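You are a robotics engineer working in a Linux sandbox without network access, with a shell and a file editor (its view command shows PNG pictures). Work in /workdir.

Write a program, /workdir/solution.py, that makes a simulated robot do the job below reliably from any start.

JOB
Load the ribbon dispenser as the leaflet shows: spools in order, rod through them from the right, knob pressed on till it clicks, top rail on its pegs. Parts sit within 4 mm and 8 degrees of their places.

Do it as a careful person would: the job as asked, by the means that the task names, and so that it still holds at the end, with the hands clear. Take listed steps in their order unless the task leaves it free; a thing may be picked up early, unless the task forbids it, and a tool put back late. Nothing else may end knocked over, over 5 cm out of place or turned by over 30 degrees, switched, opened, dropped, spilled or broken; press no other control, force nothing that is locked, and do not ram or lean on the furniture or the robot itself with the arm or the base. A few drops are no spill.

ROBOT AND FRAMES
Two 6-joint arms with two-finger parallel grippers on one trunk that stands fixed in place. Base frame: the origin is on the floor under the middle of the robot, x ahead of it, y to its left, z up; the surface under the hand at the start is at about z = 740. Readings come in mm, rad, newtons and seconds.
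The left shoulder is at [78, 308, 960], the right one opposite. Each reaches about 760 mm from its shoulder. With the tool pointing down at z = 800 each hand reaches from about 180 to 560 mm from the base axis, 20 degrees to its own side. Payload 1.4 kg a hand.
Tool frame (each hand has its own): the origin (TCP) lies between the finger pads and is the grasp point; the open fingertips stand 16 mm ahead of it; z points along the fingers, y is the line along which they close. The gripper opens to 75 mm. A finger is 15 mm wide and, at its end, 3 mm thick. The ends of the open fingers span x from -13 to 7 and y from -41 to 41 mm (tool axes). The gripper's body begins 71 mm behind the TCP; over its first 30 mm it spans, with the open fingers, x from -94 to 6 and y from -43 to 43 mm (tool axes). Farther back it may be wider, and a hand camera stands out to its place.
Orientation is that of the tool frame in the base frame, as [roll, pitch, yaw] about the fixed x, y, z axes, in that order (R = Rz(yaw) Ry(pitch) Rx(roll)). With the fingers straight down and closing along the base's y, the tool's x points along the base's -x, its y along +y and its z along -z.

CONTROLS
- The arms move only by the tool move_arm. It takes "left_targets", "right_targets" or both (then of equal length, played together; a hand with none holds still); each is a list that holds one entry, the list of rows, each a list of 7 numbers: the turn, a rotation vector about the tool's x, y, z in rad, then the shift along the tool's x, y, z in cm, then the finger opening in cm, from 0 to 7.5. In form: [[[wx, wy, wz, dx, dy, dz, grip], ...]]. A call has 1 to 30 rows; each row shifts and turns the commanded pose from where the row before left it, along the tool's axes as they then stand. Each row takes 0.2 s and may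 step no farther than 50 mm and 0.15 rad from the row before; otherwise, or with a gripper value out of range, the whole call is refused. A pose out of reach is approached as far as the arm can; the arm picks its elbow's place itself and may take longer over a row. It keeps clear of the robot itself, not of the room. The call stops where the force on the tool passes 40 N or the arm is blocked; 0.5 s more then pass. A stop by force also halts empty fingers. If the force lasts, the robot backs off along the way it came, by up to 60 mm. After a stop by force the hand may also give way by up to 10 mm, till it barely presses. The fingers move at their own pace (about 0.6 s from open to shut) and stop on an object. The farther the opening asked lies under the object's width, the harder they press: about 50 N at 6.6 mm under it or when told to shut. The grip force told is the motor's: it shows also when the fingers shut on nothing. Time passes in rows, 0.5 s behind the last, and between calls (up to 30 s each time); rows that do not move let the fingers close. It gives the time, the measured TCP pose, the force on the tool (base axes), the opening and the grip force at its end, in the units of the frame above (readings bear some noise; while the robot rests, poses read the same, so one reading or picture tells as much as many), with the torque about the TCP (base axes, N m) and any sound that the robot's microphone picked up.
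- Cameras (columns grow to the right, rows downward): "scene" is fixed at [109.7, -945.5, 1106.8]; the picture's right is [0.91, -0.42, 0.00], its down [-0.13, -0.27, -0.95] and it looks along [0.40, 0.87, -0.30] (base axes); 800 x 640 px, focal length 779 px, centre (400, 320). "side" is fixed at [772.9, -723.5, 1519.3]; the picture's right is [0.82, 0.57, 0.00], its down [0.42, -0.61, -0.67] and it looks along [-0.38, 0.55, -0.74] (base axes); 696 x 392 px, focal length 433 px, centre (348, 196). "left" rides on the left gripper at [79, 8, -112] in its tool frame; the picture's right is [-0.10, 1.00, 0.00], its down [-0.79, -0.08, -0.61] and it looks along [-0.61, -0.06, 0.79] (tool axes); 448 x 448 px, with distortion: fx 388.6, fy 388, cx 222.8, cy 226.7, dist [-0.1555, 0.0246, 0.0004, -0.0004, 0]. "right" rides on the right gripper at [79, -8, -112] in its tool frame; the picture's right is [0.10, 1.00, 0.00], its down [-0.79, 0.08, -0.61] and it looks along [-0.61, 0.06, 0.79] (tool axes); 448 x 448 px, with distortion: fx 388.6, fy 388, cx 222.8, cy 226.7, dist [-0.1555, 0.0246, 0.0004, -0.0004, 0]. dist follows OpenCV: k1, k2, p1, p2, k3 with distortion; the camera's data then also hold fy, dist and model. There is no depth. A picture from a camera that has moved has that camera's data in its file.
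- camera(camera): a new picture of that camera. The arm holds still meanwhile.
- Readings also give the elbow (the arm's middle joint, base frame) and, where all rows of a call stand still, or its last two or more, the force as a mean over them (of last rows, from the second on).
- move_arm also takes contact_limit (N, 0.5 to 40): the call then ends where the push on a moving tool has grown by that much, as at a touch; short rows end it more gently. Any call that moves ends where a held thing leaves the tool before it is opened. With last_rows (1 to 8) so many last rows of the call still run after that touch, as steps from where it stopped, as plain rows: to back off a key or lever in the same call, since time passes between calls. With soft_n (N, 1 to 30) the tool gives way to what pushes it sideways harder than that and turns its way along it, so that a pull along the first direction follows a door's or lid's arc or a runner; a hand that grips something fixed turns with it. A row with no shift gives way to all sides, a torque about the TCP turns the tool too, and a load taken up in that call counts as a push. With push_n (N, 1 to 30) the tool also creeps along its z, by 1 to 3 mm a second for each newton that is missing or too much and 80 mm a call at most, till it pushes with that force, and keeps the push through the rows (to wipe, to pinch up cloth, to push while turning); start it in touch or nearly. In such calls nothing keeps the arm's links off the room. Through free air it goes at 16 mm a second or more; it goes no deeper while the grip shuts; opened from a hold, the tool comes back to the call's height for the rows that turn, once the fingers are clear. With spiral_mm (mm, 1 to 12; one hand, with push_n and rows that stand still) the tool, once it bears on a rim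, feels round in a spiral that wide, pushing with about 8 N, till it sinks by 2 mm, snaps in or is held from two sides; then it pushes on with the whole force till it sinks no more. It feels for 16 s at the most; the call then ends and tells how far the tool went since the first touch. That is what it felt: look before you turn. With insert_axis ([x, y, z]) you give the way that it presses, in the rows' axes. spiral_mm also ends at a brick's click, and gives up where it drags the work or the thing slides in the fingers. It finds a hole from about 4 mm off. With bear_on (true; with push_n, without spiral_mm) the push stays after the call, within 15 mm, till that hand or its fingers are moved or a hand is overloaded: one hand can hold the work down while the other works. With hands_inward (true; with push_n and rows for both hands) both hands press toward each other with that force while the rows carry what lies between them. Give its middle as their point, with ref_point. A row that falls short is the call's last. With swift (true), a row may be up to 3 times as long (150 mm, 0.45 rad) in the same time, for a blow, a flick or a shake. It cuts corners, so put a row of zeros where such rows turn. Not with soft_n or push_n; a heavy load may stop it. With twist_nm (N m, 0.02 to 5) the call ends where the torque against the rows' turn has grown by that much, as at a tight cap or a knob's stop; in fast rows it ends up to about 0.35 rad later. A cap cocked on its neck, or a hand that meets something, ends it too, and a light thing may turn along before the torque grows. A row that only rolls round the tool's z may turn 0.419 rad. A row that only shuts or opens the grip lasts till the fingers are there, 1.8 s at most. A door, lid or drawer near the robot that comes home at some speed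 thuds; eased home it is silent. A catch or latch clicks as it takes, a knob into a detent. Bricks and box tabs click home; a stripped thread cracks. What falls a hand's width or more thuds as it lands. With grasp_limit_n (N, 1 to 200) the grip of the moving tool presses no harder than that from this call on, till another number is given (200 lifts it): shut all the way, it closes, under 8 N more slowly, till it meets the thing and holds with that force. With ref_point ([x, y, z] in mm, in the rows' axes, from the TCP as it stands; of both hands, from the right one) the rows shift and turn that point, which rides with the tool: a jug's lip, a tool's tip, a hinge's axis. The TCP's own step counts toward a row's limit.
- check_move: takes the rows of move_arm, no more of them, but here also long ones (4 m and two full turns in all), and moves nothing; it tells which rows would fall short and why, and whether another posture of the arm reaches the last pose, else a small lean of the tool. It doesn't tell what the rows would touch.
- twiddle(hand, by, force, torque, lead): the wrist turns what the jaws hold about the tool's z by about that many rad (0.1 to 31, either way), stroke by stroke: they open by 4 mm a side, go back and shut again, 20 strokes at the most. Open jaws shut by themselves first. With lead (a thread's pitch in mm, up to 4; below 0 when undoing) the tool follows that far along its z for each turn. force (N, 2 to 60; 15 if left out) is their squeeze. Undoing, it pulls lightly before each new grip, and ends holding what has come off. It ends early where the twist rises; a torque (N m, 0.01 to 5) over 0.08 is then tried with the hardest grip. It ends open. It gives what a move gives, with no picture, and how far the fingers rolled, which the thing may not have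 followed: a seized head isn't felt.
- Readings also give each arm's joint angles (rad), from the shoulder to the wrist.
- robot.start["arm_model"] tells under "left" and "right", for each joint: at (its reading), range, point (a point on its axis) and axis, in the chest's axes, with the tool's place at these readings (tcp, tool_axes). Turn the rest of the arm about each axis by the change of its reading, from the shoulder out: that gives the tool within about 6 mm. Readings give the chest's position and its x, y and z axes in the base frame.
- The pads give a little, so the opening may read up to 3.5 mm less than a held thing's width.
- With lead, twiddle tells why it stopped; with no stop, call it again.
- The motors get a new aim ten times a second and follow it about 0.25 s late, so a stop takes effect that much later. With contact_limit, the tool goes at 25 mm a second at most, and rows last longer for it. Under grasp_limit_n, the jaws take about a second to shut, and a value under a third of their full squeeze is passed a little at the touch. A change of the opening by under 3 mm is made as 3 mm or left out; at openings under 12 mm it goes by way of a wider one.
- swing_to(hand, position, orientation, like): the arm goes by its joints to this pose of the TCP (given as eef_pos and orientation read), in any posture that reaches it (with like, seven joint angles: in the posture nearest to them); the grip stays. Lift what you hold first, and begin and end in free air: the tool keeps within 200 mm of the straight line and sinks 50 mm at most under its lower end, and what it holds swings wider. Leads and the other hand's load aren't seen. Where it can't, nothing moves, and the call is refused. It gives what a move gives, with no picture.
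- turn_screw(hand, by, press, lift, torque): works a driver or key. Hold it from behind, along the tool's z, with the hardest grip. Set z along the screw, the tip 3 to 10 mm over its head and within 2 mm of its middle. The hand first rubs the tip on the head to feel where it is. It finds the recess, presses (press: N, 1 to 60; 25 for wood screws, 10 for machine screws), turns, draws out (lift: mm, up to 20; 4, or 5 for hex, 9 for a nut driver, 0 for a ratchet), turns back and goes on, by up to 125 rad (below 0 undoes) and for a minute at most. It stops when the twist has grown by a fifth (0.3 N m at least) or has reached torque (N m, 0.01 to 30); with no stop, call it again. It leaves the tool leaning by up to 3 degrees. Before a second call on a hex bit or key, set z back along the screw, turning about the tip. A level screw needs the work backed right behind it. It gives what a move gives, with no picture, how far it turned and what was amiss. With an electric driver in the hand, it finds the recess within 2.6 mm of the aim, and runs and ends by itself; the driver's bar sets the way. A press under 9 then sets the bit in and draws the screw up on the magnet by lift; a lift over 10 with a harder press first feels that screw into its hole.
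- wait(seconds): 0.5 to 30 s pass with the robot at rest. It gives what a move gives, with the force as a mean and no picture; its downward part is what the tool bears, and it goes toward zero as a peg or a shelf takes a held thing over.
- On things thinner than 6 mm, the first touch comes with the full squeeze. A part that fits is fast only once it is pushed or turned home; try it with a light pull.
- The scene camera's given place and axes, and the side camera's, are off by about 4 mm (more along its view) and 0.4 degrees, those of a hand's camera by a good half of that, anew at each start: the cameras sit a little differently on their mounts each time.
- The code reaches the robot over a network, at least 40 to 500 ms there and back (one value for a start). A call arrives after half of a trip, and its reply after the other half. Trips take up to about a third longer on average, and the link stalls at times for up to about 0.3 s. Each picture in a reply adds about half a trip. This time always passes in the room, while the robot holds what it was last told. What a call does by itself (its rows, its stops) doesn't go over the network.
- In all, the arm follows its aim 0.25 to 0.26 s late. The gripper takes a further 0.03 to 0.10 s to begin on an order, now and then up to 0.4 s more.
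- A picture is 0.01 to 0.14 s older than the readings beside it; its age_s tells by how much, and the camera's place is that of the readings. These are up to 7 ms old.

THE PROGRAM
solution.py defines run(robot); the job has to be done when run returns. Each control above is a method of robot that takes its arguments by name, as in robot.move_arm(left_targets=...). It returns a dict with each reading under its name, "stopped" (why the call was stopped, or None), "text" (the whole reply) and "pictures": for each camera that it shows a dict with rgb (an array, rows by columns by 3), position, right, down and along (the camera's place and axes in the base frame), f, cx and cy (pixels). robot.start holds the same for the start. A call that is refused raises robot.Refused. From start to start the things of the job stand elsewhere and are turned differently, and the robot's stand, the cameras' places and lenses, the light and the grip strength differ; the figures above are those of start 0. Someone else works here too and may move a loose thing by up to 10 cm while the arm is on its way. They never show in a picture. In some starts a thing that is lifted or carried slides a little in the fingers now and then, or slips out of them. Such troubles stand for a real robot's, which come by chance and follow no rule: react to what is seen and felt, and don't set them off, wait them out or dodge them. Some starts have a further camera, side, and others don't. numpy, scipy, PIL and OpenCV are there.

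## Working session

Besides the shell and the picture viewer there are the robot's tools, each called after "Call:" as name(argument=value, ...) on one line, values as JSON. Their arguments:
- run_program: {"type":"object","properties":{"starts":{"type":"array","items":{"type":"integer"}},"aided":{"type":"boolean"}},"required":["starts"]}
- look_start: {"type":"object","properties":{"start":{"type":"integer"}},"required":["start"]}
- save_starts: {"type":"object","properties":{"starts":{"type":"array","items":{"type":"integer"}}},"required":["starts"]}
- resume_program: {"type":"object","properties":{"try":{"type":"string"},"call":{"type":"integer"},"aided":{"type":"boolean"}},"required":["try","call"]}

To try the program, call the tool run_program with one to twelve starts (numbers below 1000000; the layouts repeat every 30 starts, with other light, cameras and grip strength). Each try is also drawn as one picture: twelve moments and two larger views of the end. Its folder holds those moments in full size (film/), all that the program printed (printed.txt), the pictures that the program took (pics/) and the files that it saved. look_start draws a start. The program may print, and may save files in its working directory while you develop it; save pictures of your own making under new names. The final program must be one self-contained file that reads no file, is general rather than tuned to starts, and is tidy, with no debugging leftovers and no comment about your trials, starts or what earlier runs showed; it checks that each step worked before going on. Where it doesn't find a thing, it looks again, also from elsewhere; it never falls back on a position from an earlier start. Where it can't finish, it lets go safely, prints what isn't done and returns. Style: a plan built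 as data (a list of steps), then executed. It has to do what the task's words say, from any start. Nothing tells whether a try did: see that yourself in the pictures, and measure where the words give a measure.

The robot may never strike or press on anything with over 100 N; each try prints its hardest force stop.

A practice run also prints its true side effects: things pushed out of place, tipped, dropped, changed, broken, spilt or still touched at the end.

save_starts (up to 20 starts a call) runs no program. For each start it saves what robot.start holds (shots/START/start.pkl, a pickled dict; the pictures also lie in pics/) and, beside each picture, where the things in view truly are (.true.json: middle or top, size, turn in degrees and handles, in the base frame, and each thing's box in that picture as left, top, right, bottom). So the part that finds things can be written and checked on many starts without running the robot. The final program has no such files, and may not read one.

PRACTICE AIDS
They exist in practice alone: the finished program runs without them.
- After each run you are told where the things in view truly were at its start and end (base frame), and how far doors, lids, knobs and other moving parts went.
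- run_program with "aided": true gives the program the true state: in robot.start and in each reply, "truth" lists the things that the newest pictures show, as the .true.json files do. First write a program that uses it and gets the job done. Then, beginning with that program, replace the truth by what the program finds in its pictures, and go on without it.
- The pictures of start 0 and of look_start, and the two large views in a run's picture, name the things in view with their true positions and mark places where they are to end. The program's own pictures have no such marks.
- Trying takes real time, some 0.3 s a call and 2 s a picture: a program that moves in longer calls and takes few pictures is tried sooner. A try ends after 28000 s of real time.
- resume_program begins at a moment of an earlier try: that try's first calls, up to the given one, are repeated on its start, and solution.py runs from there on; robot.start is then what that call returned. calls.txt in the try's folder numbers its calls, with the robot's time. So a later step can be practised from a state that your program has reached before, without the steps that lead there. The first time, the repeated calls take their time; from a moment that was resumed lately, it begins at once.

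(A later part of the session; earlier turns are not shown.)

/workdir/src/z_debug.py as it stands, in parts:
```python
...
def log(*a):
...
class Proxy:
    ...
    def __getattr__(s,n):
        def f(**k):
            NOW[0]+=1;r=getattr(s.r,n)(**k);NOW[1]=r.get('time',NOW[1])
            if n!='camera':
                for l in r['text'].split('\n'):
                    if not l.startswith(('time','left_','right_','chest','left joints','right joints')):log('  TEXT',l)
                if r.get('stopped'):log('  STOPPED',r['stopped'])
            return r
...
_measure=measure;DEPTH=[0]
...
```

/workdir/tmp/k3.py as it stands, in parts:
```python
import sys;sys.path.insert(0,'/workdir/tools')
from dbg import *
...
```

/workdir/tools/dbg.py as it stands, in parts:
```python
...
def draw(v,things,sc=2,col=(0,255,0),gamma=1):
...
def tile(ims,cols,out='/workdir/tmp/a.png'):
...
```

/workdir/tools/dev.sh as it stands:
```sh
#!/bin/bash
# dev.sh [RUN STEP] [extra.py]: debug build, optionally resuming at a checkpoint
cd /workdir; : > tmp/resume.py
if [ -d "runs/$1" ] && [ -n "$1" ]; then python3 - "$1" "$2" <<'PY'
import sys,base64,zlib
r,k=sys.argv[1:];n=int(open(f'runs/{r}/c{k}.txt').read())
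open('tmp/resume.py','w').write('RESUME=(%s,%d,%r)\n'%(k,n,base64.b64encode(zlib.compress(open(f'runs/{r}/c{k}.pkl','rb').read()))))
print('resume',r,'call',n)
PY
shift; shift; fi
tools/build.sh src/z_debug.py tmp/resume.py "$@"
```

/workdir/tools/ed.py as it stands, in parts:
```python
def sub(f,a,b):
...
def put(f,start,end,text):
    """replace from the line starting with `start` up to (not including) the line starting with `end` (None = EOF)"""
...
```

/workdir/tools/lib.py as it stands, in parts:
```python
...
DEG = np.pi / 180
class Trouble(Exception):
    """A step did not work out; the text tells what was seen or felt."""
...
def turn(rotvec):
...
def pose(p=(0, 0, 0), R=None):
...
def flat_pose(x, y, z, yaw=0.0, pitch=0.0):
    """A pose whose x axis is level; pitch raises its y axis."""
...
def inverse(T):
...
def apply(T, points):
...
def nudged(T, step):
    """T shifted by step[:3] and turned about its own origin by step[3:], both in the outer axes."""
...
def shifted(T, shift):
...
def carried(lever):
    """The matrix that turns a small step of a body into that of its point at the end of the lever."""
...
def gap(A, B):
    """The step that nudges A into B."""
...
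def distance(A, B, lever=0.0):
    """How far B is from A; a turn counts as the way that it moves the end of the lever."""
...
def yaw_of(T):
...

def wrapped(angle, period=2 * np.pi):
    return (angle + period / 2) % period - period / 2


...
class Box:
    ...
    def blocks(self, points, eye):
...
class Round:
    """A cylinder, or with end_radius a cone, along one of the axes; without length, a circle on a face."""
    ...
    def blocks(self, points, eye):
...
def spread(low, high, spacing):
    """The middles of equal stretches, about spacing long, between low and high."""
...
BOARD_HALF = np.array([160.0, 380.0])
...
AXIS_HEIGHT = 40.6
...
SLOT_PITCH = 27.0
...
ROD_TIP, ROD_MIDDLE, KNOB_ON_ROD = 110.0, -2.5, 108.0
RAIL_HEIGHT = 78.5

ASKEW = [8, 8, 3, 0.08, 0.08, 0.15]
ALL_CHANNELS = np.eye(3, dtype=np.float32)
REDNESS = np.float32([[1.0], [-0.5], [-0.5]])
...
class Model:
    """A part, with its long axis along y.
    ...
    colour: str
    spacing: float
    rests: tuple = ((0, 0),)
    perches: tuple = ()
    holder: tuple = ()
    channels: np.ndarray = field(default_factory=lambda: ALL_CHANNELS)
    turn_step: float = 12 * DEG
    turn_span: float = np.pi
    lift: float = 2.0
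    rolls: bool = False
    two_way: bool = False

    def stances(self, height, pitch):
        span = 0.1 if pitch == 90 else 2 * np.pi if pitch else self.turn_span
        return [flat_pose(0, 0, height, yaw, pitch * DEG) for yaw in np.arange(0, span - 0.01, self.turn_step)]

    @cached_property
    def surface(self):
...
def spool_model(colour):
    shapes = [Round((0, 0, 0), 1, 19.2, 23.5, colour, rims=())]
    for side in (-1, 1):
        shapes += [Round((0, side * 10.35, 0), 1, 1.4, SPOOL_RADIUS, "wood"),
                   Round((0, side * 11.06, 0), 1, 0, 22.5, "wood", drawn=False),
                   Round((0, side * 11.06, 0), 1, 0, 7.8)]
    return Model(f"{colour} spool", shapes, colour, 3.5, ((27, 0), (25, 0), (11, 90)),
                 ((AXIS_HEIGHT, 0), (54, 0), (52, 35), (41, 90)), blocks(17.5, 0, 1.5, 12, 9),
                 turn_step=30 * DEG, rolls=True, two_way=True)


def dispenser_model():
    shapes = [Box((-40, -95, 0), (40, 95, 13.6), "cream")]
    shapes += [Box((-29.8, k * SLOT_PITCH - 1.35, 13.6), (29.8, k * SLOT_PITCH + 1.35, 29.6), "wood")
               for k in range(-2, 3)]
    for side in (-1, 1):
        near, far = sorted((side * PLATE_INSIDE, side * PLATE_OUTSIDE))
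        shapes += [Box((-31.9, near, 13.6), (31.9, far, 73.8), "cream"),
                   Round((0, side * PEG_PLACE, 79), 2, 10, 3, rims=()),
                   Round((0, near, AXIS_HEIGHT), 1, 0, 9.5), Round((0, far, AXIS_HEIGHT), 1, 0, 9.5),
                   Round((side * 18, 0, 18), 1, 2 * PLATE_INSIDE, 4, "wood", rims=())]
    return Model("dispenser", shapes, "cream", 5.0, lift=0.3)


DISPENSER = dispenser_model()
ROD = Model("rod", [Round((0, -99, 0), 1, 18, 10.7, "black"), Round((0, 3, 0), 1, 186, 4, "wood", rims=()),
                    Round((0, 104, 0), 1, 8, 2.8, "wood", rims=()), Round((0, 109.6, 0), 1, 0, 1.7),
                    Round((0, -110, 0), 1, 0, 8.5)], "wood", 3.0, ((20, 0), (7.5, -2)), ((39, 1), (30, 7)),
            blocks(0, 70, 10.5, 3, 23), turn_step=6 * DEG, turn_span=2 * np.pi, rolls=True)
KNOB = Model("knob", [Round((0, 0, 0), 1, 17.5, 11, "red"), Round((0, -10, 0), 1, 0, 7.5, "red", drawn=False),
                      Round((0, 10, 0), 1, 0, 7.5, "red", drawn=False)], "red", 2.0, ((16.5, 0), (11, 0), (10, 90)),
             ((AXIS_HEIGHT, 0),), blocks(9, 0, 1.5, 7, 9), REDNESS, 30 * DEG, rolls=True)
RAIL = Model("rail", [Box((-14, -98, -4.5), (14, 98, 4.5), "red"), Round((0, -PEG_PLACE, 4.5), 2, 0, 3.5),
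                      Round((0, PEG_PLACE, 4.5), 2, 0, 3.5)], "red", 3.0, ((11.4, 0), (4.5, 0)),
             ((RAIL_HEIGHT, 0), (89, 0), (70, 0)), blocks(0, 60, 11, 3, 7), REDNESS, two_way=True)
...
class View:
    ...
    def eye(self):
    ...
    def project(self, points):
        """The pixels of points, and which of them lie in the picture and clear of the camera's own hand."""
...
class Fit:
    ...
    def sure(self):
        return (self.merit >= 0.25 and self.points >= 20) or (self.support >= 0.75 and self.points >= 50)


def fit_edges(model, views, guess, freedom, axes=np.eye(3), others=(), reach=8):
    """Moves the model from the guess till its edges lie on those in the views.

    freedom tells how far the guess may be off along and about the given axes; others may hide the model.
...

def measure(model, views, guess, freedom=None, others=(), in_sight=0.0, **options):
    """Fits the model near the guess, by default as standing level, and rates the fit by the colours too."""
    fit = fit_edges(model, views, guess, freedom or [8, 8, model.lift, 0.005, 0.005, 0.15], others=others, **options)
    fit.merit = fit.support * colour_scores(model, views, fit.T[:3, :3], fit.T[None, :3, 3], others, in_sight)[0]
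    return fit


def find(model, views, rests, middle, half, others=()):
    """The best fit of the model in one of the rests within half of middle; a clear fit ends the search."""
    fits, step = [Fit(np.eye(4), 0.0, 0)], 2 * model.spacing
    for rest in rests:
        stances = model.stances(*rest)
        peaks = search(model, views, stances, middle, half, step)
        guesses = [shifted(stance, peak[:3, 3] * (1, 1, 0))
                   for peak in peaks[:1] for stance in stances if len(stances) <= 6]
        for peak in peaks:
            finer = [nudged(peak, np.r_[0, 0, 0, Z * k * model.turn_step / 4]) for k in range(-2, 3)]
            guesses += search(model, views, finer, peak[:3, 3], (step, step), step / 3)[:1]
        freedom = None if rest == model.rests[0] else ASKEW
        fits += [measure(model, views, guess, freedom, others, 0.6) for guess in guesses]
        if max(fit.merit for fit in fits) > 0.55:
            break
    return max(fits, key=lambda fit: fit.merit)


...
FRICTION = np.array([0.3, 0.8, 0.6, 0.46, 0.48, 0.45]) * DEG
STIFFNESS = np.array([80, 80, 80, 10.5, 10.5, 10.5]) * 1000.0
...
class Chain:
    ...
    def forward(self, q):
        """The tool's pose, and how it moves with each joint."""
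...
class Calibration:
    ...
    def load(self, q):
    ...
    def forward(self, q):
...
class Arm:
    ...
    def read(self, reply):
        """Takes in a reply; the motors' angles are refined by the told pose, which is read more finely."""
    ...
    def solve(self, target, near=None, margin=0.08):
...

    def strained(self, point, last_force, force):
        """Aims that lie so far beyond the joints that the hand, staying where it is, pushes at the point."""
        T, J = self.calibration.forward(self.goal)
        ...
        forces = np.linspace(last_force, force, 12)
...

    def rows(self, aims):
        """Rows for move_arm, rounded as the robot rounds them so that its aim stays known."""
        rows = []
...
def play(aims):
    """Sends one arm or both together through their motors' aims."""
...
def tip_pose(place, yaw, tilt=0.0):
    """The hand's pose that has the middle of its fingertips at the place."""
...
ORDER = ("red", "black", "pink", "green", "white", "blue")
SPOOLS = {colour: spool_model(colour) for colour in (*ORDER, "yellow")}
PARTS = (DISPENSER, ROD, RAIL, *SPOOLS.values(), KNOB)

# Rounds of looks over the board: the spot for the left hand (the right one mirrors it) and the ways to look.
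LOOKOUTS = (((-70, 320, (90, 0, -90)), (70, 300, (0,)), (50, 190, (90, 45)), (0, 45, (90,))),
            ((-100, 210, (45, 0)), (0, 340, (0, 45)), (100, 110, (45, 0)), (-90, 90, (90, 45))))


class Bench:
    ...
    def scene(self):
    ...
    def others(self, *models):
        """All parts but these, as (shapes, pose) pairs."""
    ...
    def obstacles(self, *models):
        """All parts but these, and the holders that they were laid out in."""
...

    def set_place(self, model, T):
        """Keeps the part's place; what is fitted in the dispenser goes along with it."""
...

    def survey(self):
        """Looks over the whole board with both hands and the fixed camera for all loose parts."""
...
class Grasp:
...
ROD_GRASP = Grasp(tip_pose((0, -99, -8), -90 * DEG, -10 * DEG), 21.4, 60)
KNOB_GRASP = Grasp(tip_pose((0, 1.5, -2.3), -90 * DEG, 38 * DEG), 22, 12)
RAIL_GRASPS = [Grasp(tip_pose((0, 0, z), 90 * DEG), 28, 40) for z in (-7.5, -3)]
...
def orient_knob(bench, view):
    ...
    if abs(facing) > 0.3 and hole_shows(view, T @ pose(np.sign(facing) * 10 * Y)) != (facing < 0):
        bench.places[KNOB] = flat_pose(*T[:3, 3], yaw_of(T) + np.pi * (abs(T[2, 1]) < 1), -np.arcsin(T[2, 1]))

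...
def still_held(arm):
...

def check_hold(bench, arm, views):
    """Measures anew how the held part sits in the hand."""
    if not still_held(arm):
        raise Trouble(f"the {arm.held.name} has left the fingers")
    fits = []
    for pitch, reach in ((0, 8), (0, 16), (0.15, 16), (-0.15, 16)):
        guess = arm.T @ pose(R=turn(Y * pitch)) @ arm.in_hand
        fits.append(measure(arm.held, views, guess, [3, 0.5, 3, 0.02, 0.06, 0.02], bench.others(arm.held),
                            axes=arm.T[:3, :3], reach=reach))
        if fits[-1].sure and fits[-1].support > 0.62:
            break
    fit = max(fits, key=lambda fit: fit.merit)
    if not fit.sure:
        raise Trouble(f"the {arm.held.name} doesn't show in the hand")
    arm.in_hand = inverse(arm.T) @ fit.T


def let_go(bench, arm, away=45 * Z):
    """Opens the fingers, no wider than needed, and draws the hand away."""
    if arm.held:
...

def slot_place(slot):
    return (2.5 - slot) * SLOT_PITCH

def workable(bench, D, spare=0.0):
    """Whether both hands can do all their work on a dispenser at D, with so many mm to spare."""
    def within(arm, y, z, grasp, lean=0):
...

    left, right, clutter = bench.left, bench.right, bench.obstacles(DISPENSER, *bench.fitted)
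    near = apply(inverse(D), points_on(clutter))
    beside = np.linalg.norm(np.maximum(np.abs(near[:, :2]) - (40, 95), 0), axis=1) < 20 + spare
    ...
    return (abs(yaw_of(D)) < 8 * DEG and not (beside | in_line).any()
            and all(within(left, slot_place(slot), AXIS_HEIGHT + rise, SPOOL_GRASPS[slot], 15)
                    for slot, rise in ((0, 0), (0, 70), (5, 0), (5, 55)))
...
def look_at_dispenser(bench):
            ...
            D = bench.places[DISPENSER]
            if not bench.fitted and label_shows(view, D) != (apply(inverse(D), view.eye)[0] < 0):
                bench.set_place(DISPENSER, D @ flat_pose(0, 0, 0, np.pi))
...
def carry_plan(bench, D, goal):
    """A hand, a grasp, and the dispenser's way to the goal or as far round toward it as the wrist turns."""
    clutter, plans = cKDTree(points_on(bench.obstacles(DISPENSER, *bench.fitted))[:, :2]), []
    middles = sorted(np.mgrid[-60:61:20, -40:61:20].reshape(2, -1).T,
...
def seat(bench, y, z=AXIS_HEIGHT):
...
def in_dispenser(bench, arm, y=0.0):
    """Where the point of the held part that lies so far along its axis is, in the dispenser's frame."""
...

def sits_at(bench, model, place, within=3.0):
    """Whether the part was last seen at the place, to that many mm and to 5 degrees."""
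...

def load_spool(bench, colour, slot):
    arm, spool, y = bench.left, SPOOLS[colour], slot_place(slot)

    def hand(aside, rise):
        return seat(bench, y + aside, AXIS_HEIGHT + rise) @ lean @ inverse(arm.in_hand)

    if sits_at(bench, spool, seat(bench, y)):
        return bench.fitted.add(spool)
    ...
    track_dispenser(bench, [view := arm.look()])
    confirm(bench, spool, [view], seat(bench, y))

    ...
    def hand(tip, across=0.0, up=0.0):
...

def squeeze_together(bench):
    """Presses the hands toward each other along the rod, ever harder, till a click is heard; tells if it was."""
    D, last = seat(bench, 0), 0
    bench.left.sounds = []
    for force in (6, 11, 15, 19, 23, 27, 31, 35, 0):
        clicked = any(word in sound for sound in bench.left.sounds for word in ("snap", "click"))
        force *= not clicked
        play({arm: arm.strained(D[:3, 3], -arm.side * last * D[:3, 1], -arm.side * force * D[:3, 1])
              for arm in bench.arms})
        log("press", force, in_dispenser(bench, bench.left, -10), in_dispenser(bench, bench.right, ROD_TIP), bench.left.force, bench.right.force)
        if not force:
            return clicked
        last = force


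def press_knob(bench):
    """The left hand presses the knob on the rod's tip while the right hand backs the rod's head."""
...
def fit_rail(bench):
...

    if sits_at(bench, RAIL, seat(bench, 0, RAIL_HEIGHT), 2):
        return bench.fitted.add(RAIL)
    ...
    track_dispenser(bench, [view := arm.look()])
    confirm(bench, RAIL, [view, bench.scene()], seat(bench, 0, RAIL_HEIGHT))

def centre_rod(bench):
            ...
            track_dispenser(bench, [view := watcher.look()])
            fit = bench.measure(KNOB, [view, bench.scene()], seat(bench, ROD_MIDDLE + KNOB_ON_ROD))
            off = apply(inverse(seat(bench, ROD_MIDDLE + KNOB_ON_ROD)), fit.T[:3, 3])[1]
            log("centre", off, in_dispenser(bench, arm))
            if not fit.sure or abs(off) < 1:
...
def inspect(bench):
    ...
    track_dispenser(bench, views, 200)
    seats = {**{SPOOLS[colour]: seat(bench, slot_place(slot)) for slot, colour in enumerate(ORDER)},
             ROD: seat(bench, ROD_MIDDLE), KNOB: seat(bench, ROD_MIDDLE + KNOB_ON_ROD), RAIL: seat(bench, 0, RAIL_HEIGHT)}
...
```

```bash
cd /workdir/tools; cat ed.py; cat > ../tmp/e1.py <<'E'
import sys;sys.path.insert(0,'/workdir/tools')
from ed import *
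sub('b','''ASKEW = [8, 8, 3, 0.08, 0.08, 0.15]
''','''# How far a guess may be off along and about x, y and z, for a part that rests in a known way or in any way.
LEVEL = [8, 8, 0.3, 0.005, 0.005, 0.15]
ASKEW = [8, 8, 3, 0.08, 0.08, 0.15]
''')
sub('b','''    lift: float = 2.0
''','')
sub('b','((27, 0), (25, 0), (11, 90))','((27.6, 0), (25, 0), (11, 90))')
sub('b','"cream", 5.0, lift=0.3)','"cream", 5.0)')
put('b','KNOB = Model(','RAIL = Model(','''KNOB = Model("knob", [Round((0, 0, 0), 1, 16, 11, "red"), Round((0, -9, 0), 1, 2, 9, end_radius=11, rims=(-1,)),
                      Round((0, 9, 0), 1, 2, 11, end_radius=9, rims=(1,)),
                      *(Round((0, y, 0), 1, 0, 6.5, "red", drawn=False) for y in (-10, 10))], "red", 2.0,
             ((17, 0), (11, 0), (10, 90)), ((AXIS_HEIGHT, 0),), blocks(9, 0, 1.5, 7, 9), turn_step=30 * DEG, rolls=True)
''')
sub('b','''def measure(model, views, guess, freedom=None, others=(), in_sight=0.0, **options):
    """Fits the model near the guess, by default as standing level, and rates the fit by the colours too."""
    fit = fit_edges(model, views, guess, freedom or [8, 8, model.lift, 0.005, 0.005, 0.15], others=others, **options)''',
'''def measure(model, views, guess, freedom, others=(), in_sight=0.0, **options):
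    """Fits the model near the guess and rates the fit by the colours too."""
    fit = fit_edges(model, views, guess, freedom, others=others, **options)''')
sub('b','''        freedom = None if rest == model.rests[0] else ASKEW
''','''        freedom = LEVEL if rest == model.rests[0] else ASKEW
''')
sub('b','''        if max(fit.merit for fit in fits) > 0.55:
''','''        if any(fit.clear for fit in fits):
''')
sub('b','''        return (self.merit >= 0.25 and self.points >= 20) or (self.support >= 0.75 and self.points >= 50)
''','''        return (self.merit >= 0.25 and self.points >= 20) or (self.support >= 0.75 and self.points >= 50)

    @property
    def clear(self):
        return self.merit >= 0.35 and self.support >= 0.72 and self.points >= 50
''')
E
python ../tmp/e1.py; ./dev.sh
cat > ../tmp/k4.py <<'E'
import sys;sys.path.insert(0,'/workdir/tools')
from dbg import *
import lib
for ch in (ALL_CHANNELS,REDNESS):
  KNOB.channels=ch
  for k,T in [(k,flat_pose(-95,200,17)) for k in (0,2,61,62,63)]+[(k,flat_pose(-94.7,206.3,17)) for k in (66,75,81,82)]+[(k,flat_pose(-95.1,224,11,-83*DEG)) for k in (85,94,95,96)]:
    v=load('023_start0',k);out=[]
    for d in ((0,0,0,0,0,0),(1.5,2,0,0,0,.05),(-1.5,-2,0,0,0,-.05)):
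        f=lib._measure(KNOB,[v],nudged(T,np.array(d)),LEVEL);out.append('%s %.2f %.2f'%((gap(T,f.T)*U).round(1)[[0,1,2,5]],f.support,f.merit))
    print(k,*out)
E
python ../tmp/k4.py
```

```text
def sub(f,a,b):
    f='/workdir/src/'+{'a':'a_geometry.py','b':'b_vision.py','c':'c_arm.py','d':'d_job.py','e':'e_plan.py','z':'z_debug.py'}[f]
    s=open(f).read();assert s.count(a)==1,(f,a,s.count(a));open(f,'w').write(s.replace(a,b))
def put(f,start,end,text):
    """replace from the line starting with `start` up to (not including) the line starting with `end` (None = EOF)"""
    f='/workdir/src/'+{'a':'a_geometry.py','b':'b_vision.py','c':'c_arm.py','d':'d_job.py','e':'e_plan.py','z':'z_debug.py'}[f]
    s=open(f).read();assert s.count('\n'+start)==1,(f,start,s.count('\n'+start));i=s.index('\n'+start)+1
    j=len(s) if end is None else s.index('\n'+end,i)+1
    open(f,'w').write(s[:i]+text+s[j:])Traceback (most recent call last):
  File "/workdir/tools/../tmp/k4.py", line 9, in <module>
    f=lib._measure(KNOB,[v],nudged(T,np.array(d)),LEVEL);out.append('%s %.2f %.2f'%((gap(T,f.T)*U).round(1)[[0,1,2,5]],f.support,f.merit))
      ^^^^^^^^^^^^
AttributeError: module 'lib' has no attribute '_measure'. Did you mean: 'measure'?
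```

```bash
cd /workdir/tools; sed -i 's/lib._measure/measure/' ../tmp/k4.py; python ../tmp/k4.py
```

```text
0 [ 0.  0. -0. -0.] 0.92 0.81 [ 0.   0.1 -0.   0.1] 0.92 0.81 [-0.   0.  -0.  -0.4] 0.92 0.80
2 [0. 0. 0. 0.] 0.00 0.00 [1.5 2.  0.  2.9] 0.00 0.00 [-1.5 -2.   0.  -2.9] 0.00 0.00
61 [-0.  -0.  -0.  -0.2] 0.83 0.80 [-0.  -0.  -0.  -0.1] 0.84 0.81 [-0.  -0.  -0.  -0.3] 0.84 0.81
62 [-0.  -0.4 -0.1  0.1] 0.79 0.76 [-0.  -0.4 -0.1  0.1] 0.79 0.76 [-0.  -0.4 -0.1  0. ] 0.79 0.76
63 [ 0.  -0.3 -0.1  0.2] 0.74 0.71 [ 0.1 -0.3 -0.1  0.3] 0.73 0.70 [ 0.  -0.3 -0.1  0.1] 0.76 0.72
66 [-0.4  0.3 -0.  -1.4] 0.89 0.77 [-0.3  0.3 -0.  -1.1] 0.89 0.77 [-0.4  0.3 -0.  -1.7] 0.90 0.78
75 [-0.4  0.1 -0.  -1.5] 0.92 0.83 [-0.4  0.1 -0.  -1.4] 0.92 0.83 [-0.5  0.1 -0.  -1.6] 0.92 0.83
81 [-0.4  0.  -0.  -1.4] 0.88 0.84 [-0.4  0.  -0.  -1.4] 0.88 0.84 [-0.4 -0.  -0.  -1.5] 0.88 0.84
82 [-0.4 -0.7 -0.1 -1.6] 0.71 0.68 [-0.4 -0.7 -0.1 -1.6] 0.71 0.68 [-0.4 -0.7 -0.1 -1.7] 0.70 0.67
85 [ 0.7  4.1 -0.  -9.5] 0.62 0.43 [ 0.6  6.4 -0.  -6.2] 0.56 0.32 [  0.8   4.1  -0.  -10.1] 0.62 0.43
94 [-2.6  0.2 -0.  -0.3] 0.29 0.21 [-1.5  1.1 -0.  13.7] 0.33 0.31 [-2.4 -0.2 -0.  -1.9] 0.26 0.19
95 [ 0.8  3.1  0.  -5.9] 0.50 0.47 [ 0.7  2.6  0.  -5.7] 0.53 0.49 [ 0.7  2.3  0.  -5.9] 0.52 0.48
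96 [ 0.8  5.  -0.1 -5.9] 0.51 0.37 [ 0.8  5.9 -0.1 -6. ] 0.49 0.37 [ 0.8  4.2 -0.1 -6. ] 0.50 0.36
0 [ 0.2 -0.1 -0.   1.4] 0.71 0.62 [ 0.2 -0.1 -0.   2. ] 0.69 0.62 [ 0.2 -0.1 -0.   0.7] 0.72 0.64
2 [0. 0. 0. 0.] 0.00 0.00 [1.5 2.  0.  2.9] 0.00 0.00 [-1.5 -2.   0.  -2.9] 0.00 0.00
61 [ 0.1  0.1 -0.  -0.9] 0.67 0.65 [ 0.1  0.1 -0.  -0.6] 0.67 0.65 [ 0.1  0.  -0.  -1. ] 0.67 0.65
62 [ 0.1 -0.3 -0.  -0.9] 0.37 0.36 [ 0.2 -0.1 -0.  -0.6] 0.39 0.38 [ 0.1 -0.3 -0.1 -1. ] 0.35 0.34
63 [ 0.1  0.  -0.1 -0.2] 0.35 0.34 [ 0.1  0.2 -0.   0.3] 0.34 0.33 [ 0.1 -0.  -0.1 -0.4] 0.33 0.32
66 [-0.1 -0.  -0.  -2.4] 0.80 0.71 [-0.1 -0.  -0.  -1.9] 0.81 0.70 [-0.1 -0.1 -0.  -3.7] 0.77 0.68
75 [-0.3 -0.2 -0.  -2.7] 0.66 0.61 [-0.3 -0.1  0.  -2.4] 0.68 0.64 [-0.3 -0.2 -0.  -3. ] 0.66 0.61
81 [-0.3 -0.2 -0.  -2.1] 0.68 0.65 [-0.3 -0.1 -0.  -2. ] 0.68 0.65 [-0.3 -0.2 -0.  -2.2] 0.67 0.64
82 [-0.3 -1.1 -0.1 -2.5] 0.35 0.34 [-0.3 -1.1 -0.1 -2.3] 0.35 0.34 [-0.3 -1.2 -0.1 -2.5] 0.36 0.35
85 [ 0.4 -1.9  0.  -7.5] 0.47 0.34 [ 0.5 -1.1  0.  -7.5] 0.43 0.31 [ 0.4 -1.9  0.  -7.9] 0.49 0.36
94 [-1.3 -1.7  0.   1.6] 0.18 0.13 [-1.3  1.4 -0.  16.4] 0.30 0.28 [-1.  -2.2  0.   0.2] 0.21 0.16
95 [ 0.8 -2.   0.  -6.2] 0.41 0.38 [ 0.8  2.2  0.  -5.9] 0.35 0.33 [ 0.8 -2.1  0.  -6.3] 0.41 0.38
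96 [ 0.6  5.1 -0.  -6. ] 0.21 0.15 [ 0.6  5.2 -0.  -5.8] 0.22 0.16 [ 0.6  4.9 -0.  -6. ] 0.22 0.16
```

```bash
cd /workdir/tools; cat > ../tmp/k5.py <<'E'
import sys;sys.path.insert(0,'/workdir/tools')
from dbg import *
ims=[]
def crop(v,T):
    im=draw(v,[(KNOB,T)],4,gamma=.6);uv=(v.project(T[None,:3,3])[0][0]*4).astype(int).clip(200,448*4-200);ims.append(im[uv[1]-200:uv[1]+200,uv[0]-200:uv[0]+200][::-1,::-1])
for k0,T0,ks in ((63,flat_pose(-95,200,17),(64,65)),(82,flat_pose(-95.1,206.3,17),(83,84))):
    ih=inverse(load('023_start0',k0).hand)@T0;ih[1,3]=0
    for k in ks:
        v=load('023_start0',k);g=v.hand@ih;f=measure(KNOB,[v],g,[3,0.5,3,0.02,0.06,0.02],axes=v.hand[:3,:3]);print(k,gap(g,f.T)*U,f.support,f.merit,f.points);crop(v,f.T)
for k in (85,94,95,96):
    v=load('023_start0',k);f=find(KNOB,[v],KNOB.rests,np.array([-95,220]),(110,110));print(k,f.T[:3,3],np.arcsin(f.T[2,1])/DEG,f.support,f.merit);crop(v,f.T)
tile(ims,4)
E
python ../tmp/k5.py
```

```text
64 [ 0.02 -0.17  0.21  0.66  0.01 -0.04] 0.86 0.7536745366504756 50
65 [ 0.03 -0.32  0.43 -0.14 -0.02 -0.07] 0.7843137254901961 0.7218720837317495 51
83 [ 0.22  0.19  0.47 -1.81 -0.03 -0.62] 0.8269230769230769 0.6357616452100316 52
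84 [ 0.32 -0.41  0.2  -1.34 -0.03 -0.54] 0.8653846153846154 0.7404481990018842 52
85 [-95.25 223.31   9.61] 89.21298409041384 0.865979381443299 0.5940028309502258
94 [-94.6 223.2   9.7] 89.48888637820392 0.8333333333333334 0.7450236217226197
95 [-95.29 221.02   8.6 ] 89.13274326686096 0.8854166666666666 0.7811961645771193
96 [-95.19 222.49   9.83] 89.58673939867818 0.7708333333333334 0.6517584000660235
```

View /workdir/tmp/a.png

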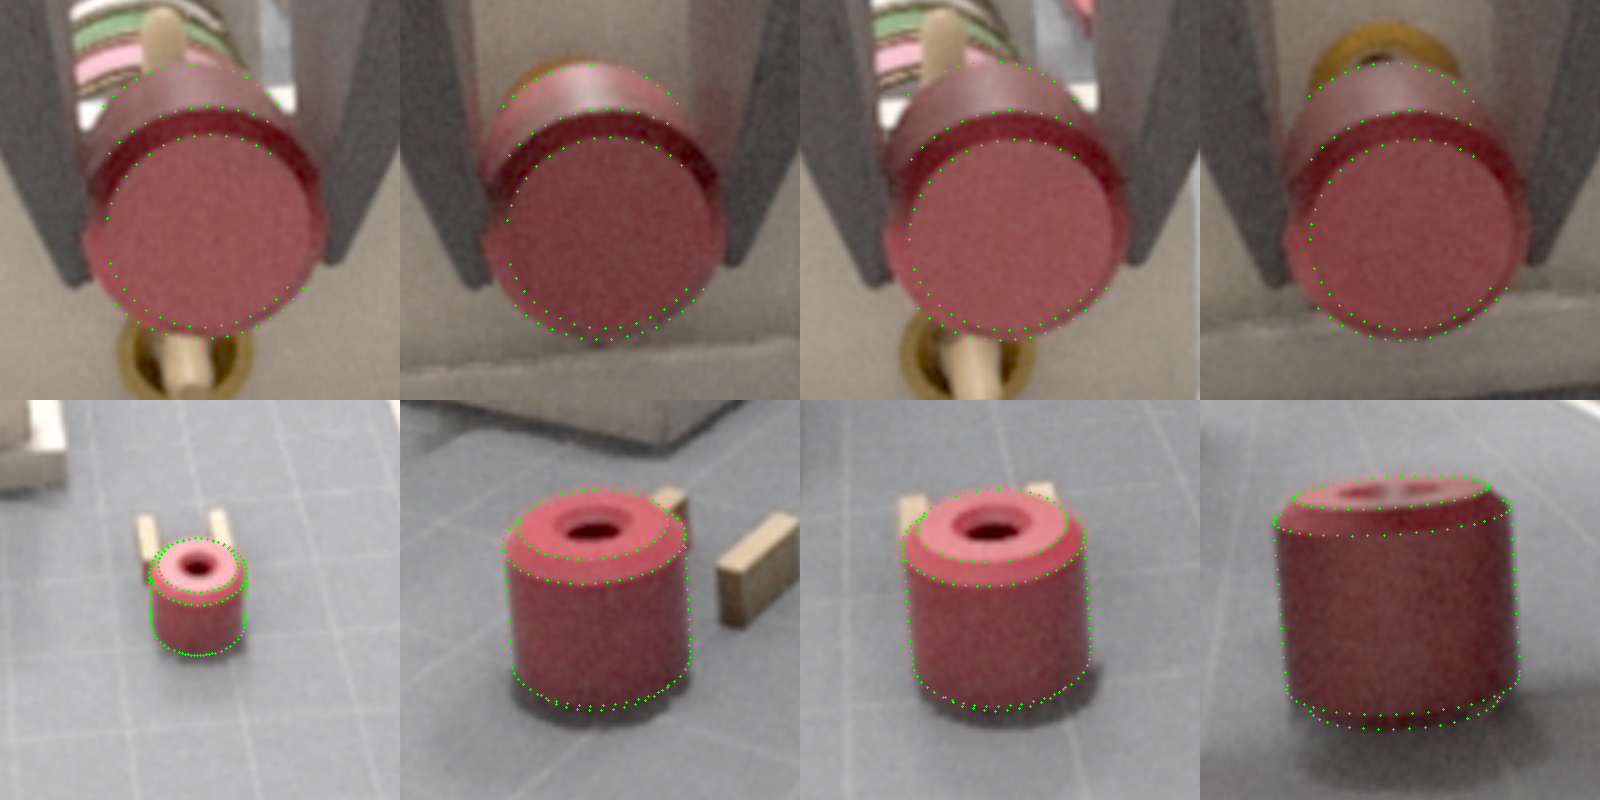

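```bash
cd /workdir/tools; cat > ../tmp/e2.py <<'E'
import sys;sys.path.insert(0,'/workdir/tools')
from ed import *
sub('d','''PARTS = (DISPENSER, ROD, RAIL, *SPOOLS.values(), KNOB)
''','''PARTS = (DISPENSER, ROD, RAIL, *SPOOLS.values(), KNOB)

# Where the parts belong in the dispenser: how far to the left of its middle, and how high.
SEATS = {**{SPOOLS[colour]: ((2.5 - slot) * SLOT_PITCH, AXIS_HEIGHT) for slot, colour in enumerate(ORDER)},
         ROD: (ROD_MIDDLE, AXIS_HEIGHT), KNOB: (ROD_MIDDLE + KNOB_ON_ROD, AXIS_HEIGHT), RAIL: (0, RAIL_HEIGHT)}
''')
put('d','    def set_place(','    def survey(','''    def riders(self):
        """The parts that the dispenser carries."""
        local = {model: apply(inverse(self.places[DISPENSER]), T[:3, 3]) for model, T in self.places.items()}
        return [model for model, (x, y, z) in local.items() if abs(x) < 35 and abs(y) < 210 and z > 32]

    def set_place(self, model, T):
        if model is DISPENSER and model in self.places:
            for part in self.riders():
                self.places[part] = T @ inverse(self.places[model]) @ self.places[part]
        self.places[model] = T

    def note(self, model, fit):
        """Keeps a sure fit as the part's place, the way round that it was; tells whether it was sure."""
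        if fit.sure:
            axis = fit.T[:3, 1]
            if model.turn_span == np.pi and axis @ self.places.get(model, np.eye(4))[:3, 1] < 0:
                axis = -axis
            yaw, pitch = np.arctan2(-axis[0], axis[1]), pitch_of(axis)
            if abs(pitch) > 80 * DEG:
                yaw, pitch = 0, np.sign(pitch) * np.pi / 2
            self.set_place(model, flat_pose(*fit.T[:3, 3], yaw, pitch if abs(pitch) > DEG else 0))
        return fit.sure

    def measure(self, model, views, place=None):
        """Fits the part near the place, by default its last one; where it can rest there, as resting."""
        T = self.places[model] if place is None else place
        out_of_holder = bool(model.holder) and distance(T, self.homes.get(model, T)) > 10
        rests = (*model.rests[out_of_holder:], *model.perches[:1])
        height, slope = min(rests, key=lambda rest: abs(rest[0] - T[2, 3]) + abs(rest[1] - 90 * abs(T[2, 1])))
        pitch = np.copysign(np.pi / 2, T[2, 1]) if slope == 90 else slope * DEG
        if abs(T[2, 3] - height) < 4.5 and abs(pitch_of(T[:3, 1]) - pitch) < 4 * DEG:
            return measure(model, views, flat_pose(*T[:2, 3], height, yaw_of(T), pitch), LEVEL, self.others(model))
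        return measure(model, views, T, ASKEW, self.others(model))

    def seek(self, model, views, middle=(0, 0), half=BOARD_HALF + 30):
        """Looks for the part at its last place, within half of middle and on the dispenser; tells if it is found."""
        last = self.measure(model, views) if model in self.places else Fit(np.eye(4), 0.0, 0)
        if last.sure and last.support > 0.62:
            return self.note(model, last)
        fits = [find(model, views, model.rests, np.array(middle), half, self.others(model))]
        if DISPENSER in self.places and model in self.homes:
            fits.append(find(model, views, model.perches, self.places[DISPENSER][:2, 3], (70, 220), self.others(model)))
        fits = [self.measure(model, views, fit.T) for fit in fits if fit.sure]
        return self.note(model, max([last, *fits], key=lambda fit: fit.merit * fit.support * (1 + 0.3 * (fit is last))))

    def follow(self, model, views):
        """Measures the part at or near its last place; gives how far it lies from there."""
        before = self.places[model]
        if not self.seek(model, views, before[:2, 3], (110, 110)):
            raise Trouble(f"the {model.name} isn't where it was seen")
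        return distance(before, self.places[model], 50)

''')
sub('a','''def wrapped(''','''def pitch_of(axis):
    return np.arcsin(np.clip(axis[2], -1, 1))


def wrapped(''')
sub('d','-np.arcsin(T[2, 1]))','-pitch_of(T[:3, 1]))')
put('d','def check_hold(','def let_go(','''def check_hold(bench, arm, views):
    """Measures anew how the held part sits in the hand, where it may have slid or swung."""
    if not still_held(arm):
        raise Trouble(f"the {arm.held.name} has left the fingers")
    best = Fit(np.eye(4), 0.0, 0, -1.0)
    for drop, swing, reach in ((0, 0, 8), (0, 0, 16), (6, 0, 12), (0, 0.15, 16), (0, -0.15, 16)):
        guess = shifted(arm.T @ pose(R=turn(Y * swing)) @ arm.in_hand, -drop * Z)
        fit = measure(arm.held, views, guess, [3, 0.5, 3, 0.02, 0.06, 0.02], bench.others(arm.held),
                      axes=arm.T[:3, :3], reach=reach)
        if fit.sure and (fit.support > 1.25 * best.support or not best.sure):
            best = fit
        if best.support > 0.62:
            break
    if not best.sure:
        raise Trouble(f"the {arm.held.name} doesn't show in the hand")
    arm.in_hand = inverse(arm.T) @ best.T


''')
put('d','def slot_place(','def workable(','')
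sub('d','bench.obstacles(DISPENSER, *bench.fitted)\n    near','bench.obstacles(DISPENSER, *bench.riders())\n    near')
sub('d','bench.obstacles(DISPENSER, *bench.fitted))[:, :2]','bench.obstacles(DISPENSER, *bench.riders()))[:, :2]')
sub('d','within(left, slot_place(slot), AXIS_HEIGHT + rise','within(left, SEATS[SPOOLS[ORDER[slot]]][0], AXIS_HEIGHT + rise')
sub('d','if not bench.fitted and label_shows','if not bench.riders() and label_shows')
put('d','def sits_at(','def load_spool(','''def is_seated(bench, model, within=3.0):
    """Whether the part was last seen at its seat, to that many mm and to 5 degrees."""
    T, place = bench.places[model], seat(bench, *SEATS[model])
    straight = abs(T[:3, 1] @ place[:3, 1]) if model.two_way else T[:3, 1] @ place[:3, 1]
    return distance(T, place) < within and straight > np.cos(5 * DEG)


def confirm(bench, model, views, freedom=LEVEL, within=3.0):
    """Checks in the views that the part sits at its seat."""
    fit = measure(model, views, seat(bench, *SEATS[model]), freedom, bench.others(model))
    if not (bench.note(model, fit) and is_seated(bench, model, within)):
        bench.fitted.discard(model)
        raise Trouble(f"the {model.name} doesn't sit in its place")
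    bench.fitted.add(model)


''')
sub('d','''    arm, spool, y = bench.left, SPOOLS[colour], slot_place(slot)
''','''    arm, spool = bench.left, SPOOLS[colour]
''')
sub('d','seat(bench, y + aside, AXIS_HEIGHT + rise)','seat(bench, SEATS[spool][0] + aside, AXIS_HEIGHT + rise)')
sub('d','if sits_at(bench, spool, seat(bench, y)):','if is_seated(bench, spool):')
sub('d','confirm(bench, spool, [view], seat(bench, y))','confirm(bench, spool, [view])')
sub('d','if sits_at(bench, RAIL, seat(bench, 0, RAIL_HEIGHT), 2):','if is_seated(bench, RAIL, 2):')
sub('d','confirm(bench, RAIL, [view, bench.scene()], seat(bench, 0, RAIL_HEIGHT))','confirm(bench, RAIL, [view, bench.scene()], ASKEW, 2)')
sub('d','''            fit = bench.measure(KNOB, [view, bench.scene()], seat(bench, ROD_MIDDLE + KNOB_ON_ROD))
            off = apply(inverse(seat(bench, ROD_MIDDLE + KNOB_ON_ROD)), fit.T[:3, 3])[1]
''','''            fit = bench.measure(KNOB, [view, bench.scene()], place := seat(bench, *SEATS[KNOB]))
            off = apply(inverse(place), fit.T[:3, 3])[1]
''')
s=open('/workdir/src/d_job.py').read();i=s.index('    seats = {**{SPOOLS');open('/workdir/src/d_job.py','w').write(s[:i]+'''    for model in SEATS:
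        confirm(bench, model, views, ASKEW if model is RAIL else LEVEL, 4)
        log("final", model.name, gap(seat(bench, *SEATS[model]), bench.places[model]) * U)
''')
put('c','    def strained(','    def rows(','''    def strained(self, point, last_force, force, rock=0.0):
        """Aims that lie so far beyond the joints that the hand, staying where it is, pushes at the point.

        At the full force the hand rocks round the point by the angle rock, so that nothing stays jammed.
        """
        T, J = self.calibration.forward(self.goal)
        J = carried(point - T[:3, 3]) @ J
        round_trip = [np.r_[0, 0, 0, np.cos(angle), 0, np.sin(angle)] * rock for angle in spread(0, 2 * np.pi, 0.6)]
        steps = [(push, np.zeros(6)) for push in np.linspace(last_force, force, 10)]
        steps += [(force, step) for step in (*round_trip * bool(rock), *np.zeros((4, 6)))]
        return [self.goal + self.bias + J[:3].T @ push / STIFFNESS + np.linalg.solve(J, step)
                + (-1) ** k * FRICTION * (k < len(steps) - 2) for k, (push, step) in enumerate(steps)]

''')
put('d','def squeeze_together(','def press_knob(','''def squeeze_together(bench):
    """Presses the hands toward each other along the rod, ever harder, till a click is heard; tells if it was."""
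    knob, last = seat(bench, *SEATS[KNOB]), 0
    bench.left.sounds = []
    for force in (6, 12, 18, 23, 27, 31, 0):
        clicked = any(word in sound for sound in bench.left.sounds for word in ("snap", "click"))
        force *= not clicked
        play({arm: arm.strained(knob[:3, 3], -arm.side * last * knob[:3, 1], -arm.side * force * knob[:3, 1],
                                3 * DEG * (arm is bench.left and force > 10)) for arm in bench.arms})
        log("press", force, in_dispenser(bench, bench.left, -10), in_dispenser(bench, bench.right, ROD_TIP), bench.left.force, bench.right.force)
        if not force:
            return clicked
        last = force


''')
sub('d','tip_pose((0, 1.5, -2.3), -90 * DEG, 38 * DEG)','tip_pose((0, 2, -2.3), -90 * DEG, 38 * DEG)')
sub('z',"if not l.startswith(('time',","if not l.startswith(('stops so far','time',")
E
python ../tmp/e2.py; grep -n "slot_place\|sits_at\|\.lift" ../src/[a-e]_*.py fake*.py; grep -n "def carried" -A3 ../src/a_geometry.py; ./dev.sh 023_start0 10; python -c "
from lib import *
print(carried(np.array([0,0,1.]))@np.r_[0,0,0,1,0,0], np.cross([1,0,0],[0,0,1]))"; sed -n 1,80p fake.py
```

```text
64:def carried(lever):
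65-    """The matrix that turns a small step of a body into that of its point at the end of the lever."""
66-    return np.block([[np.eye(3), np.cross(lever, np.eye(3))], [np.zeros((3, 3)), np.eye(3)]])
67-
resume 023_start0 call 266
[ 0. -1.  0.  1.  0.  0.] [ 0 -1  0]
"""kinematic mock: fake.py layouts... [drop=part,x,y,yaw,rest] [rand=seed]"""
import lib
from dbg import *
import traceback
NAMES={'ribbon dispenser':DISPENSER,'spool rod':ROD,'red top rail':RAIL,'red end knob':KNOB,**{c+' satin spool':m for c,m in SPOOLS.items()}}
class Refused(Exception):pass
class V:
    def __init__(s,T):s.T=T;s.eye=T[:3,3]
class Fake:
    Refused=Refused
    def __init__(s,n):
        s.start,th=shot(n);s.B=tpose(th['grey project board'],746);s.world={}
        for k,m in NAMES.items():
            p=apply(inverse(s.B),th[k]['centre'])
            s.world[m]=flat_pose(p[0],p[1],0,np.radians(th[k]['yaw']-th['grey project board']['yaw'])) if m is DISPENSER else flat_pose(*p)
        s.cmd={h:read_pose(s.start,h) for h in('left','right')};s.q={h:np.array(s.start[h+'_joint angles']) for h in s.cmd}
        s.open={h:75. for h in s.cmd};s.held={};s.t=0;s.hits={};s.fitted={};s.drop=None;s.step='';s.near=999;s.calls=0
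    def reply(s,stopped=None,text=''):
        r={'stopped':stopped,'text':text}
        for h,T in s.cmd.items():r.update({h+'_eef_pos':T[:3,3],h+'_orientation':Rotation.from_matrix(T[:3,:3]).as_euler('xyz'),h+'_joint angles':s.q[h],h+'_force':[0,0,0],h+'_grip_width':s.open[h]})
        return r
    def hand(s,h):a=s.arms[h];return a.calibration.forward(s.q[h][a.chain.used])[0]
    def wait(s,**k):return s.reply()
    def swing_to(s,**k):return s.reply()
    def move_arm(s,**k):
        s.calls+=1;text=''
        for i in range(len(next(v for n,v in k.items() if 'targ' in n)[0])):
            s.t+=.2
            for h,a in s.arms.items():
                if h+'_targets' not in k:continue
                r=np.array(k[h+'_targets'][0][i]);assert norm(r[3:6])<=5 and norm(r[:3])<=.15 and 0<=r[6]<=7.5
                s.cmd[h]=s.cmd[h]@pose(r[3:6]*10,turn(r[:3]))
                q=solve_joints(a.chain.forward,s.cmd[h],s.q[h][a.chain.used],a.chain.range)
                if q is None:text+='out of reach\n'
                else:s.q[h][a.chain.used]=q
                T=s.hand(h)
                if r[6]==0 and h not in s.held and s.open[h]>0:
                    m=min(s.world,key=lambda m:np.linalg.norm(apply(s.world[m],(0,-99,0) if m is ROD else (0,0,20) if m is DISPENSER else 0*Z)-apply(T,10*Z)))
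                    s.held[h]=(m,inverse(T)@s.world[m]);s.open[h]=57 if m is DISPENSER else {ROD:21,KNOB:21,RAIL:28}.get(m,49);s.z0=T[2,3]
                elif r[6]>0:
                    if h in s.held:
                        m=s.held.pop(h)[0];W=s.world[m];p=apply(inverse(s.world[DISPENSER]),W[:3,3])
                        if m is DISPENSER:s.world[m]=flat_pose(*W[:2,3],0,yaw_of(W))
                        elif abs(p[0])<5 and abs(p[1])<112 and p[2]>30:
                            y={ROD:-2.5,KNOB:105.5,RAIL:0}.get(m,round((p[1]-13.5)/27)*27+13.5);s.fitted[m]=pose((0,y,78.5 if m is RAIL else 40.6));s.world[m]=s.world[DISPENSER]@s.fitted[m]
                        else:s.world[m]=flat_pose(*(W[:3,3]-Z),np.arctan2(-W[0,1],W[1,1]))
                    s.open[h]=r[6]*10
                if s.pressing:text+='heard: snap\n'*(i==0);continue
                skip=[]
                if h in s.held:
                    m,ih=s.held[h];s.world[m]=T@ih;skip=[m]
                    if m is DISPENSER:
                        for p,L in s.fitted.items():s.world[p]=s.world[m]@L
                        skip+=list(s.fitted)
                    elif s.drop and s.drop[0] is m and T[2,3]>s.z0+40:
                        s.world[m]=s.drop[1];s.drop=None;del s.held[h];s.open[h]=0;return s.reply('left the tool')
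                    pts=apply(s.world[m],m.surface[0])
                    for o,W in s.world.items():
                        if o in skip or (o is DISPENSER and abs(apply(inverse(W),s.world[m][:3,3])[0])<6) or (m is ROD and o in s.fitted) or (m is KNOB and o is ROD):continue
                        if inside(pts,o,W):s.hits[(s.step,'held '+m.name,o.name)]=1
                if i%2==0:
                    pts=apply(T,hand_points(s.open[h]+2))
                    if pts[:,2].min()<-2.5:s.hits[(s.step,h,'board')]=round(pts[:,2].min())
                    for o,W in s.world.items():
                        if o not in skip and inside(pts,o,W):s.hits[(s.step,h,o.name)]=s.hits.get((s.step,h,o.name),0)+1
            if i%3==0 and not s.pressing:
                P=[apply(s.hand(h),np.vstack([hand_points(75)[::3],[(-45,0,-z) for z in(100,150,200)]])) for h in s.cmd];d=cKDTree(P[0]).query(P[1])[0].min()
                if d<s.near:s.near=d;s.nearstep=s.step
        return s.reply(text=text)
def inside(p,o,W):
    if np.linalg.norm(p-W[:3,3],axis=1).min()>125:return False
    p=apply(inverse(W),p)
    for sh in o.shapes:
        if isinstance(sh,Box):
            if ((p>np.add(sh.low,1.5))&(p<np.add(sh.high,-1.5))).all(1).any():return True
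        elif sh.length>4:
            d=np.roll(p-sh.centre,-sh.axis,1)
            if ((abs(d[:,0])<sh.length/2-1.5)&(np.hypot(d[:,1],d[:,2])<sh.radius-1.5)).any():return True
    return False
R=None;VERB=False
```

```bash
cd /workdir/tools; cat >> ../src/z_debug.py <<'E'
TRUE={}
def note_truth(r):
    for t in r.get('truth') or []:
        TRUE[t['name']]=t
        pickle.dump((NOW[0],t),open('truths.pkl','ab'))
E
python - <<'E'
from ed import *
sub('z',"NOW[1]=r.get('time',NOW[1])","NOW[1]=r.get('time',NOW[1]);note_truth(r)")
E
./dev.sh 023_start0 10
```

```text
resume 023_start0 call 266
```

Call:
resume_program(try="023_start0", call=266, aided=true)

```text
start 0: the program ran to its end; ended at 891 s after 75 calls; force stops 0; side effects: none; picture: runs/024_start0/film.png
truly, at the start (base frame, mm): ribbon dispenser middle [433.0, -196.0, 789.0], turned 86.0 degrees; red satin spool middle [499.0, 106.0, 774.0], turned -115.0 degrees; black satin spool middle [409.0, 50.0, 774.0], turned -114.0 degrees; pink satin spool middle [498.0, -6.0, 774.0], turned -113.0 degrees; green satin spool middle [499.0, 162.0, 774.0], turned -116.0 degrees; white satin spool middle [409.0, 106.0, 774.0], turned -115.0 degrees; blue satin spool middle [499.0, 50.0, 774.0], turned -114.0 degrees; spool rod middle [513.0, -413.0, 766.0], turned -180.0 degrees; red top rail middle [303.0, -413.0, 757.0], turned -90.0 degrees; red end knob middle [309.0, 27.0, 763.0], turned -90.0 degrees; grey project board middle [403.0, -173.0, 753.0], turned -90.0 degrees; yellow satin spool middle [409.0, 162.0, 774.0], turned -116.0 degrees; ribbon dispenser leaflet middle [732.0, -259.0, 873.0], turned -78.0 degrees
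truly, at the end (base frame, mm): ribbon dispenser middle [380.0, -99.0, 789.0], turned -89.0 degrees; red satin spool middle [379.0, -30.0, 786.0], turned 1.0 degrees; black satin spool middle [379.0, -57.0, 786.0], turned 1.0 degrees; pink satin spool middle [380.0, -85.0, 786.0], turned 1.0 degrees; green satin spool middle [380.0, -112.0, 786.0], turned 1.0 degrees; white satin spool middle [381.0, -138.0, 786.0], turned 1.0 degrees; blue satin spool middle [381.0, -166.0, 786.0], turned -179.0 degrees; spool rod middle [380.0, -101.0, 786.0], turned 1.0 degrees; red top rail middle [380.0, -99.0, 824.0], turned -89.0 degrees; red end knob middle [378.0, 7.0, 786.0], turned 1.0 degrees; yellow satin spool middle [409.0, 162.0, 774.0], turned -12.0 degrees; grey project board middle [403.0, -173.0, 753.0], turned -90.0 degrees
```

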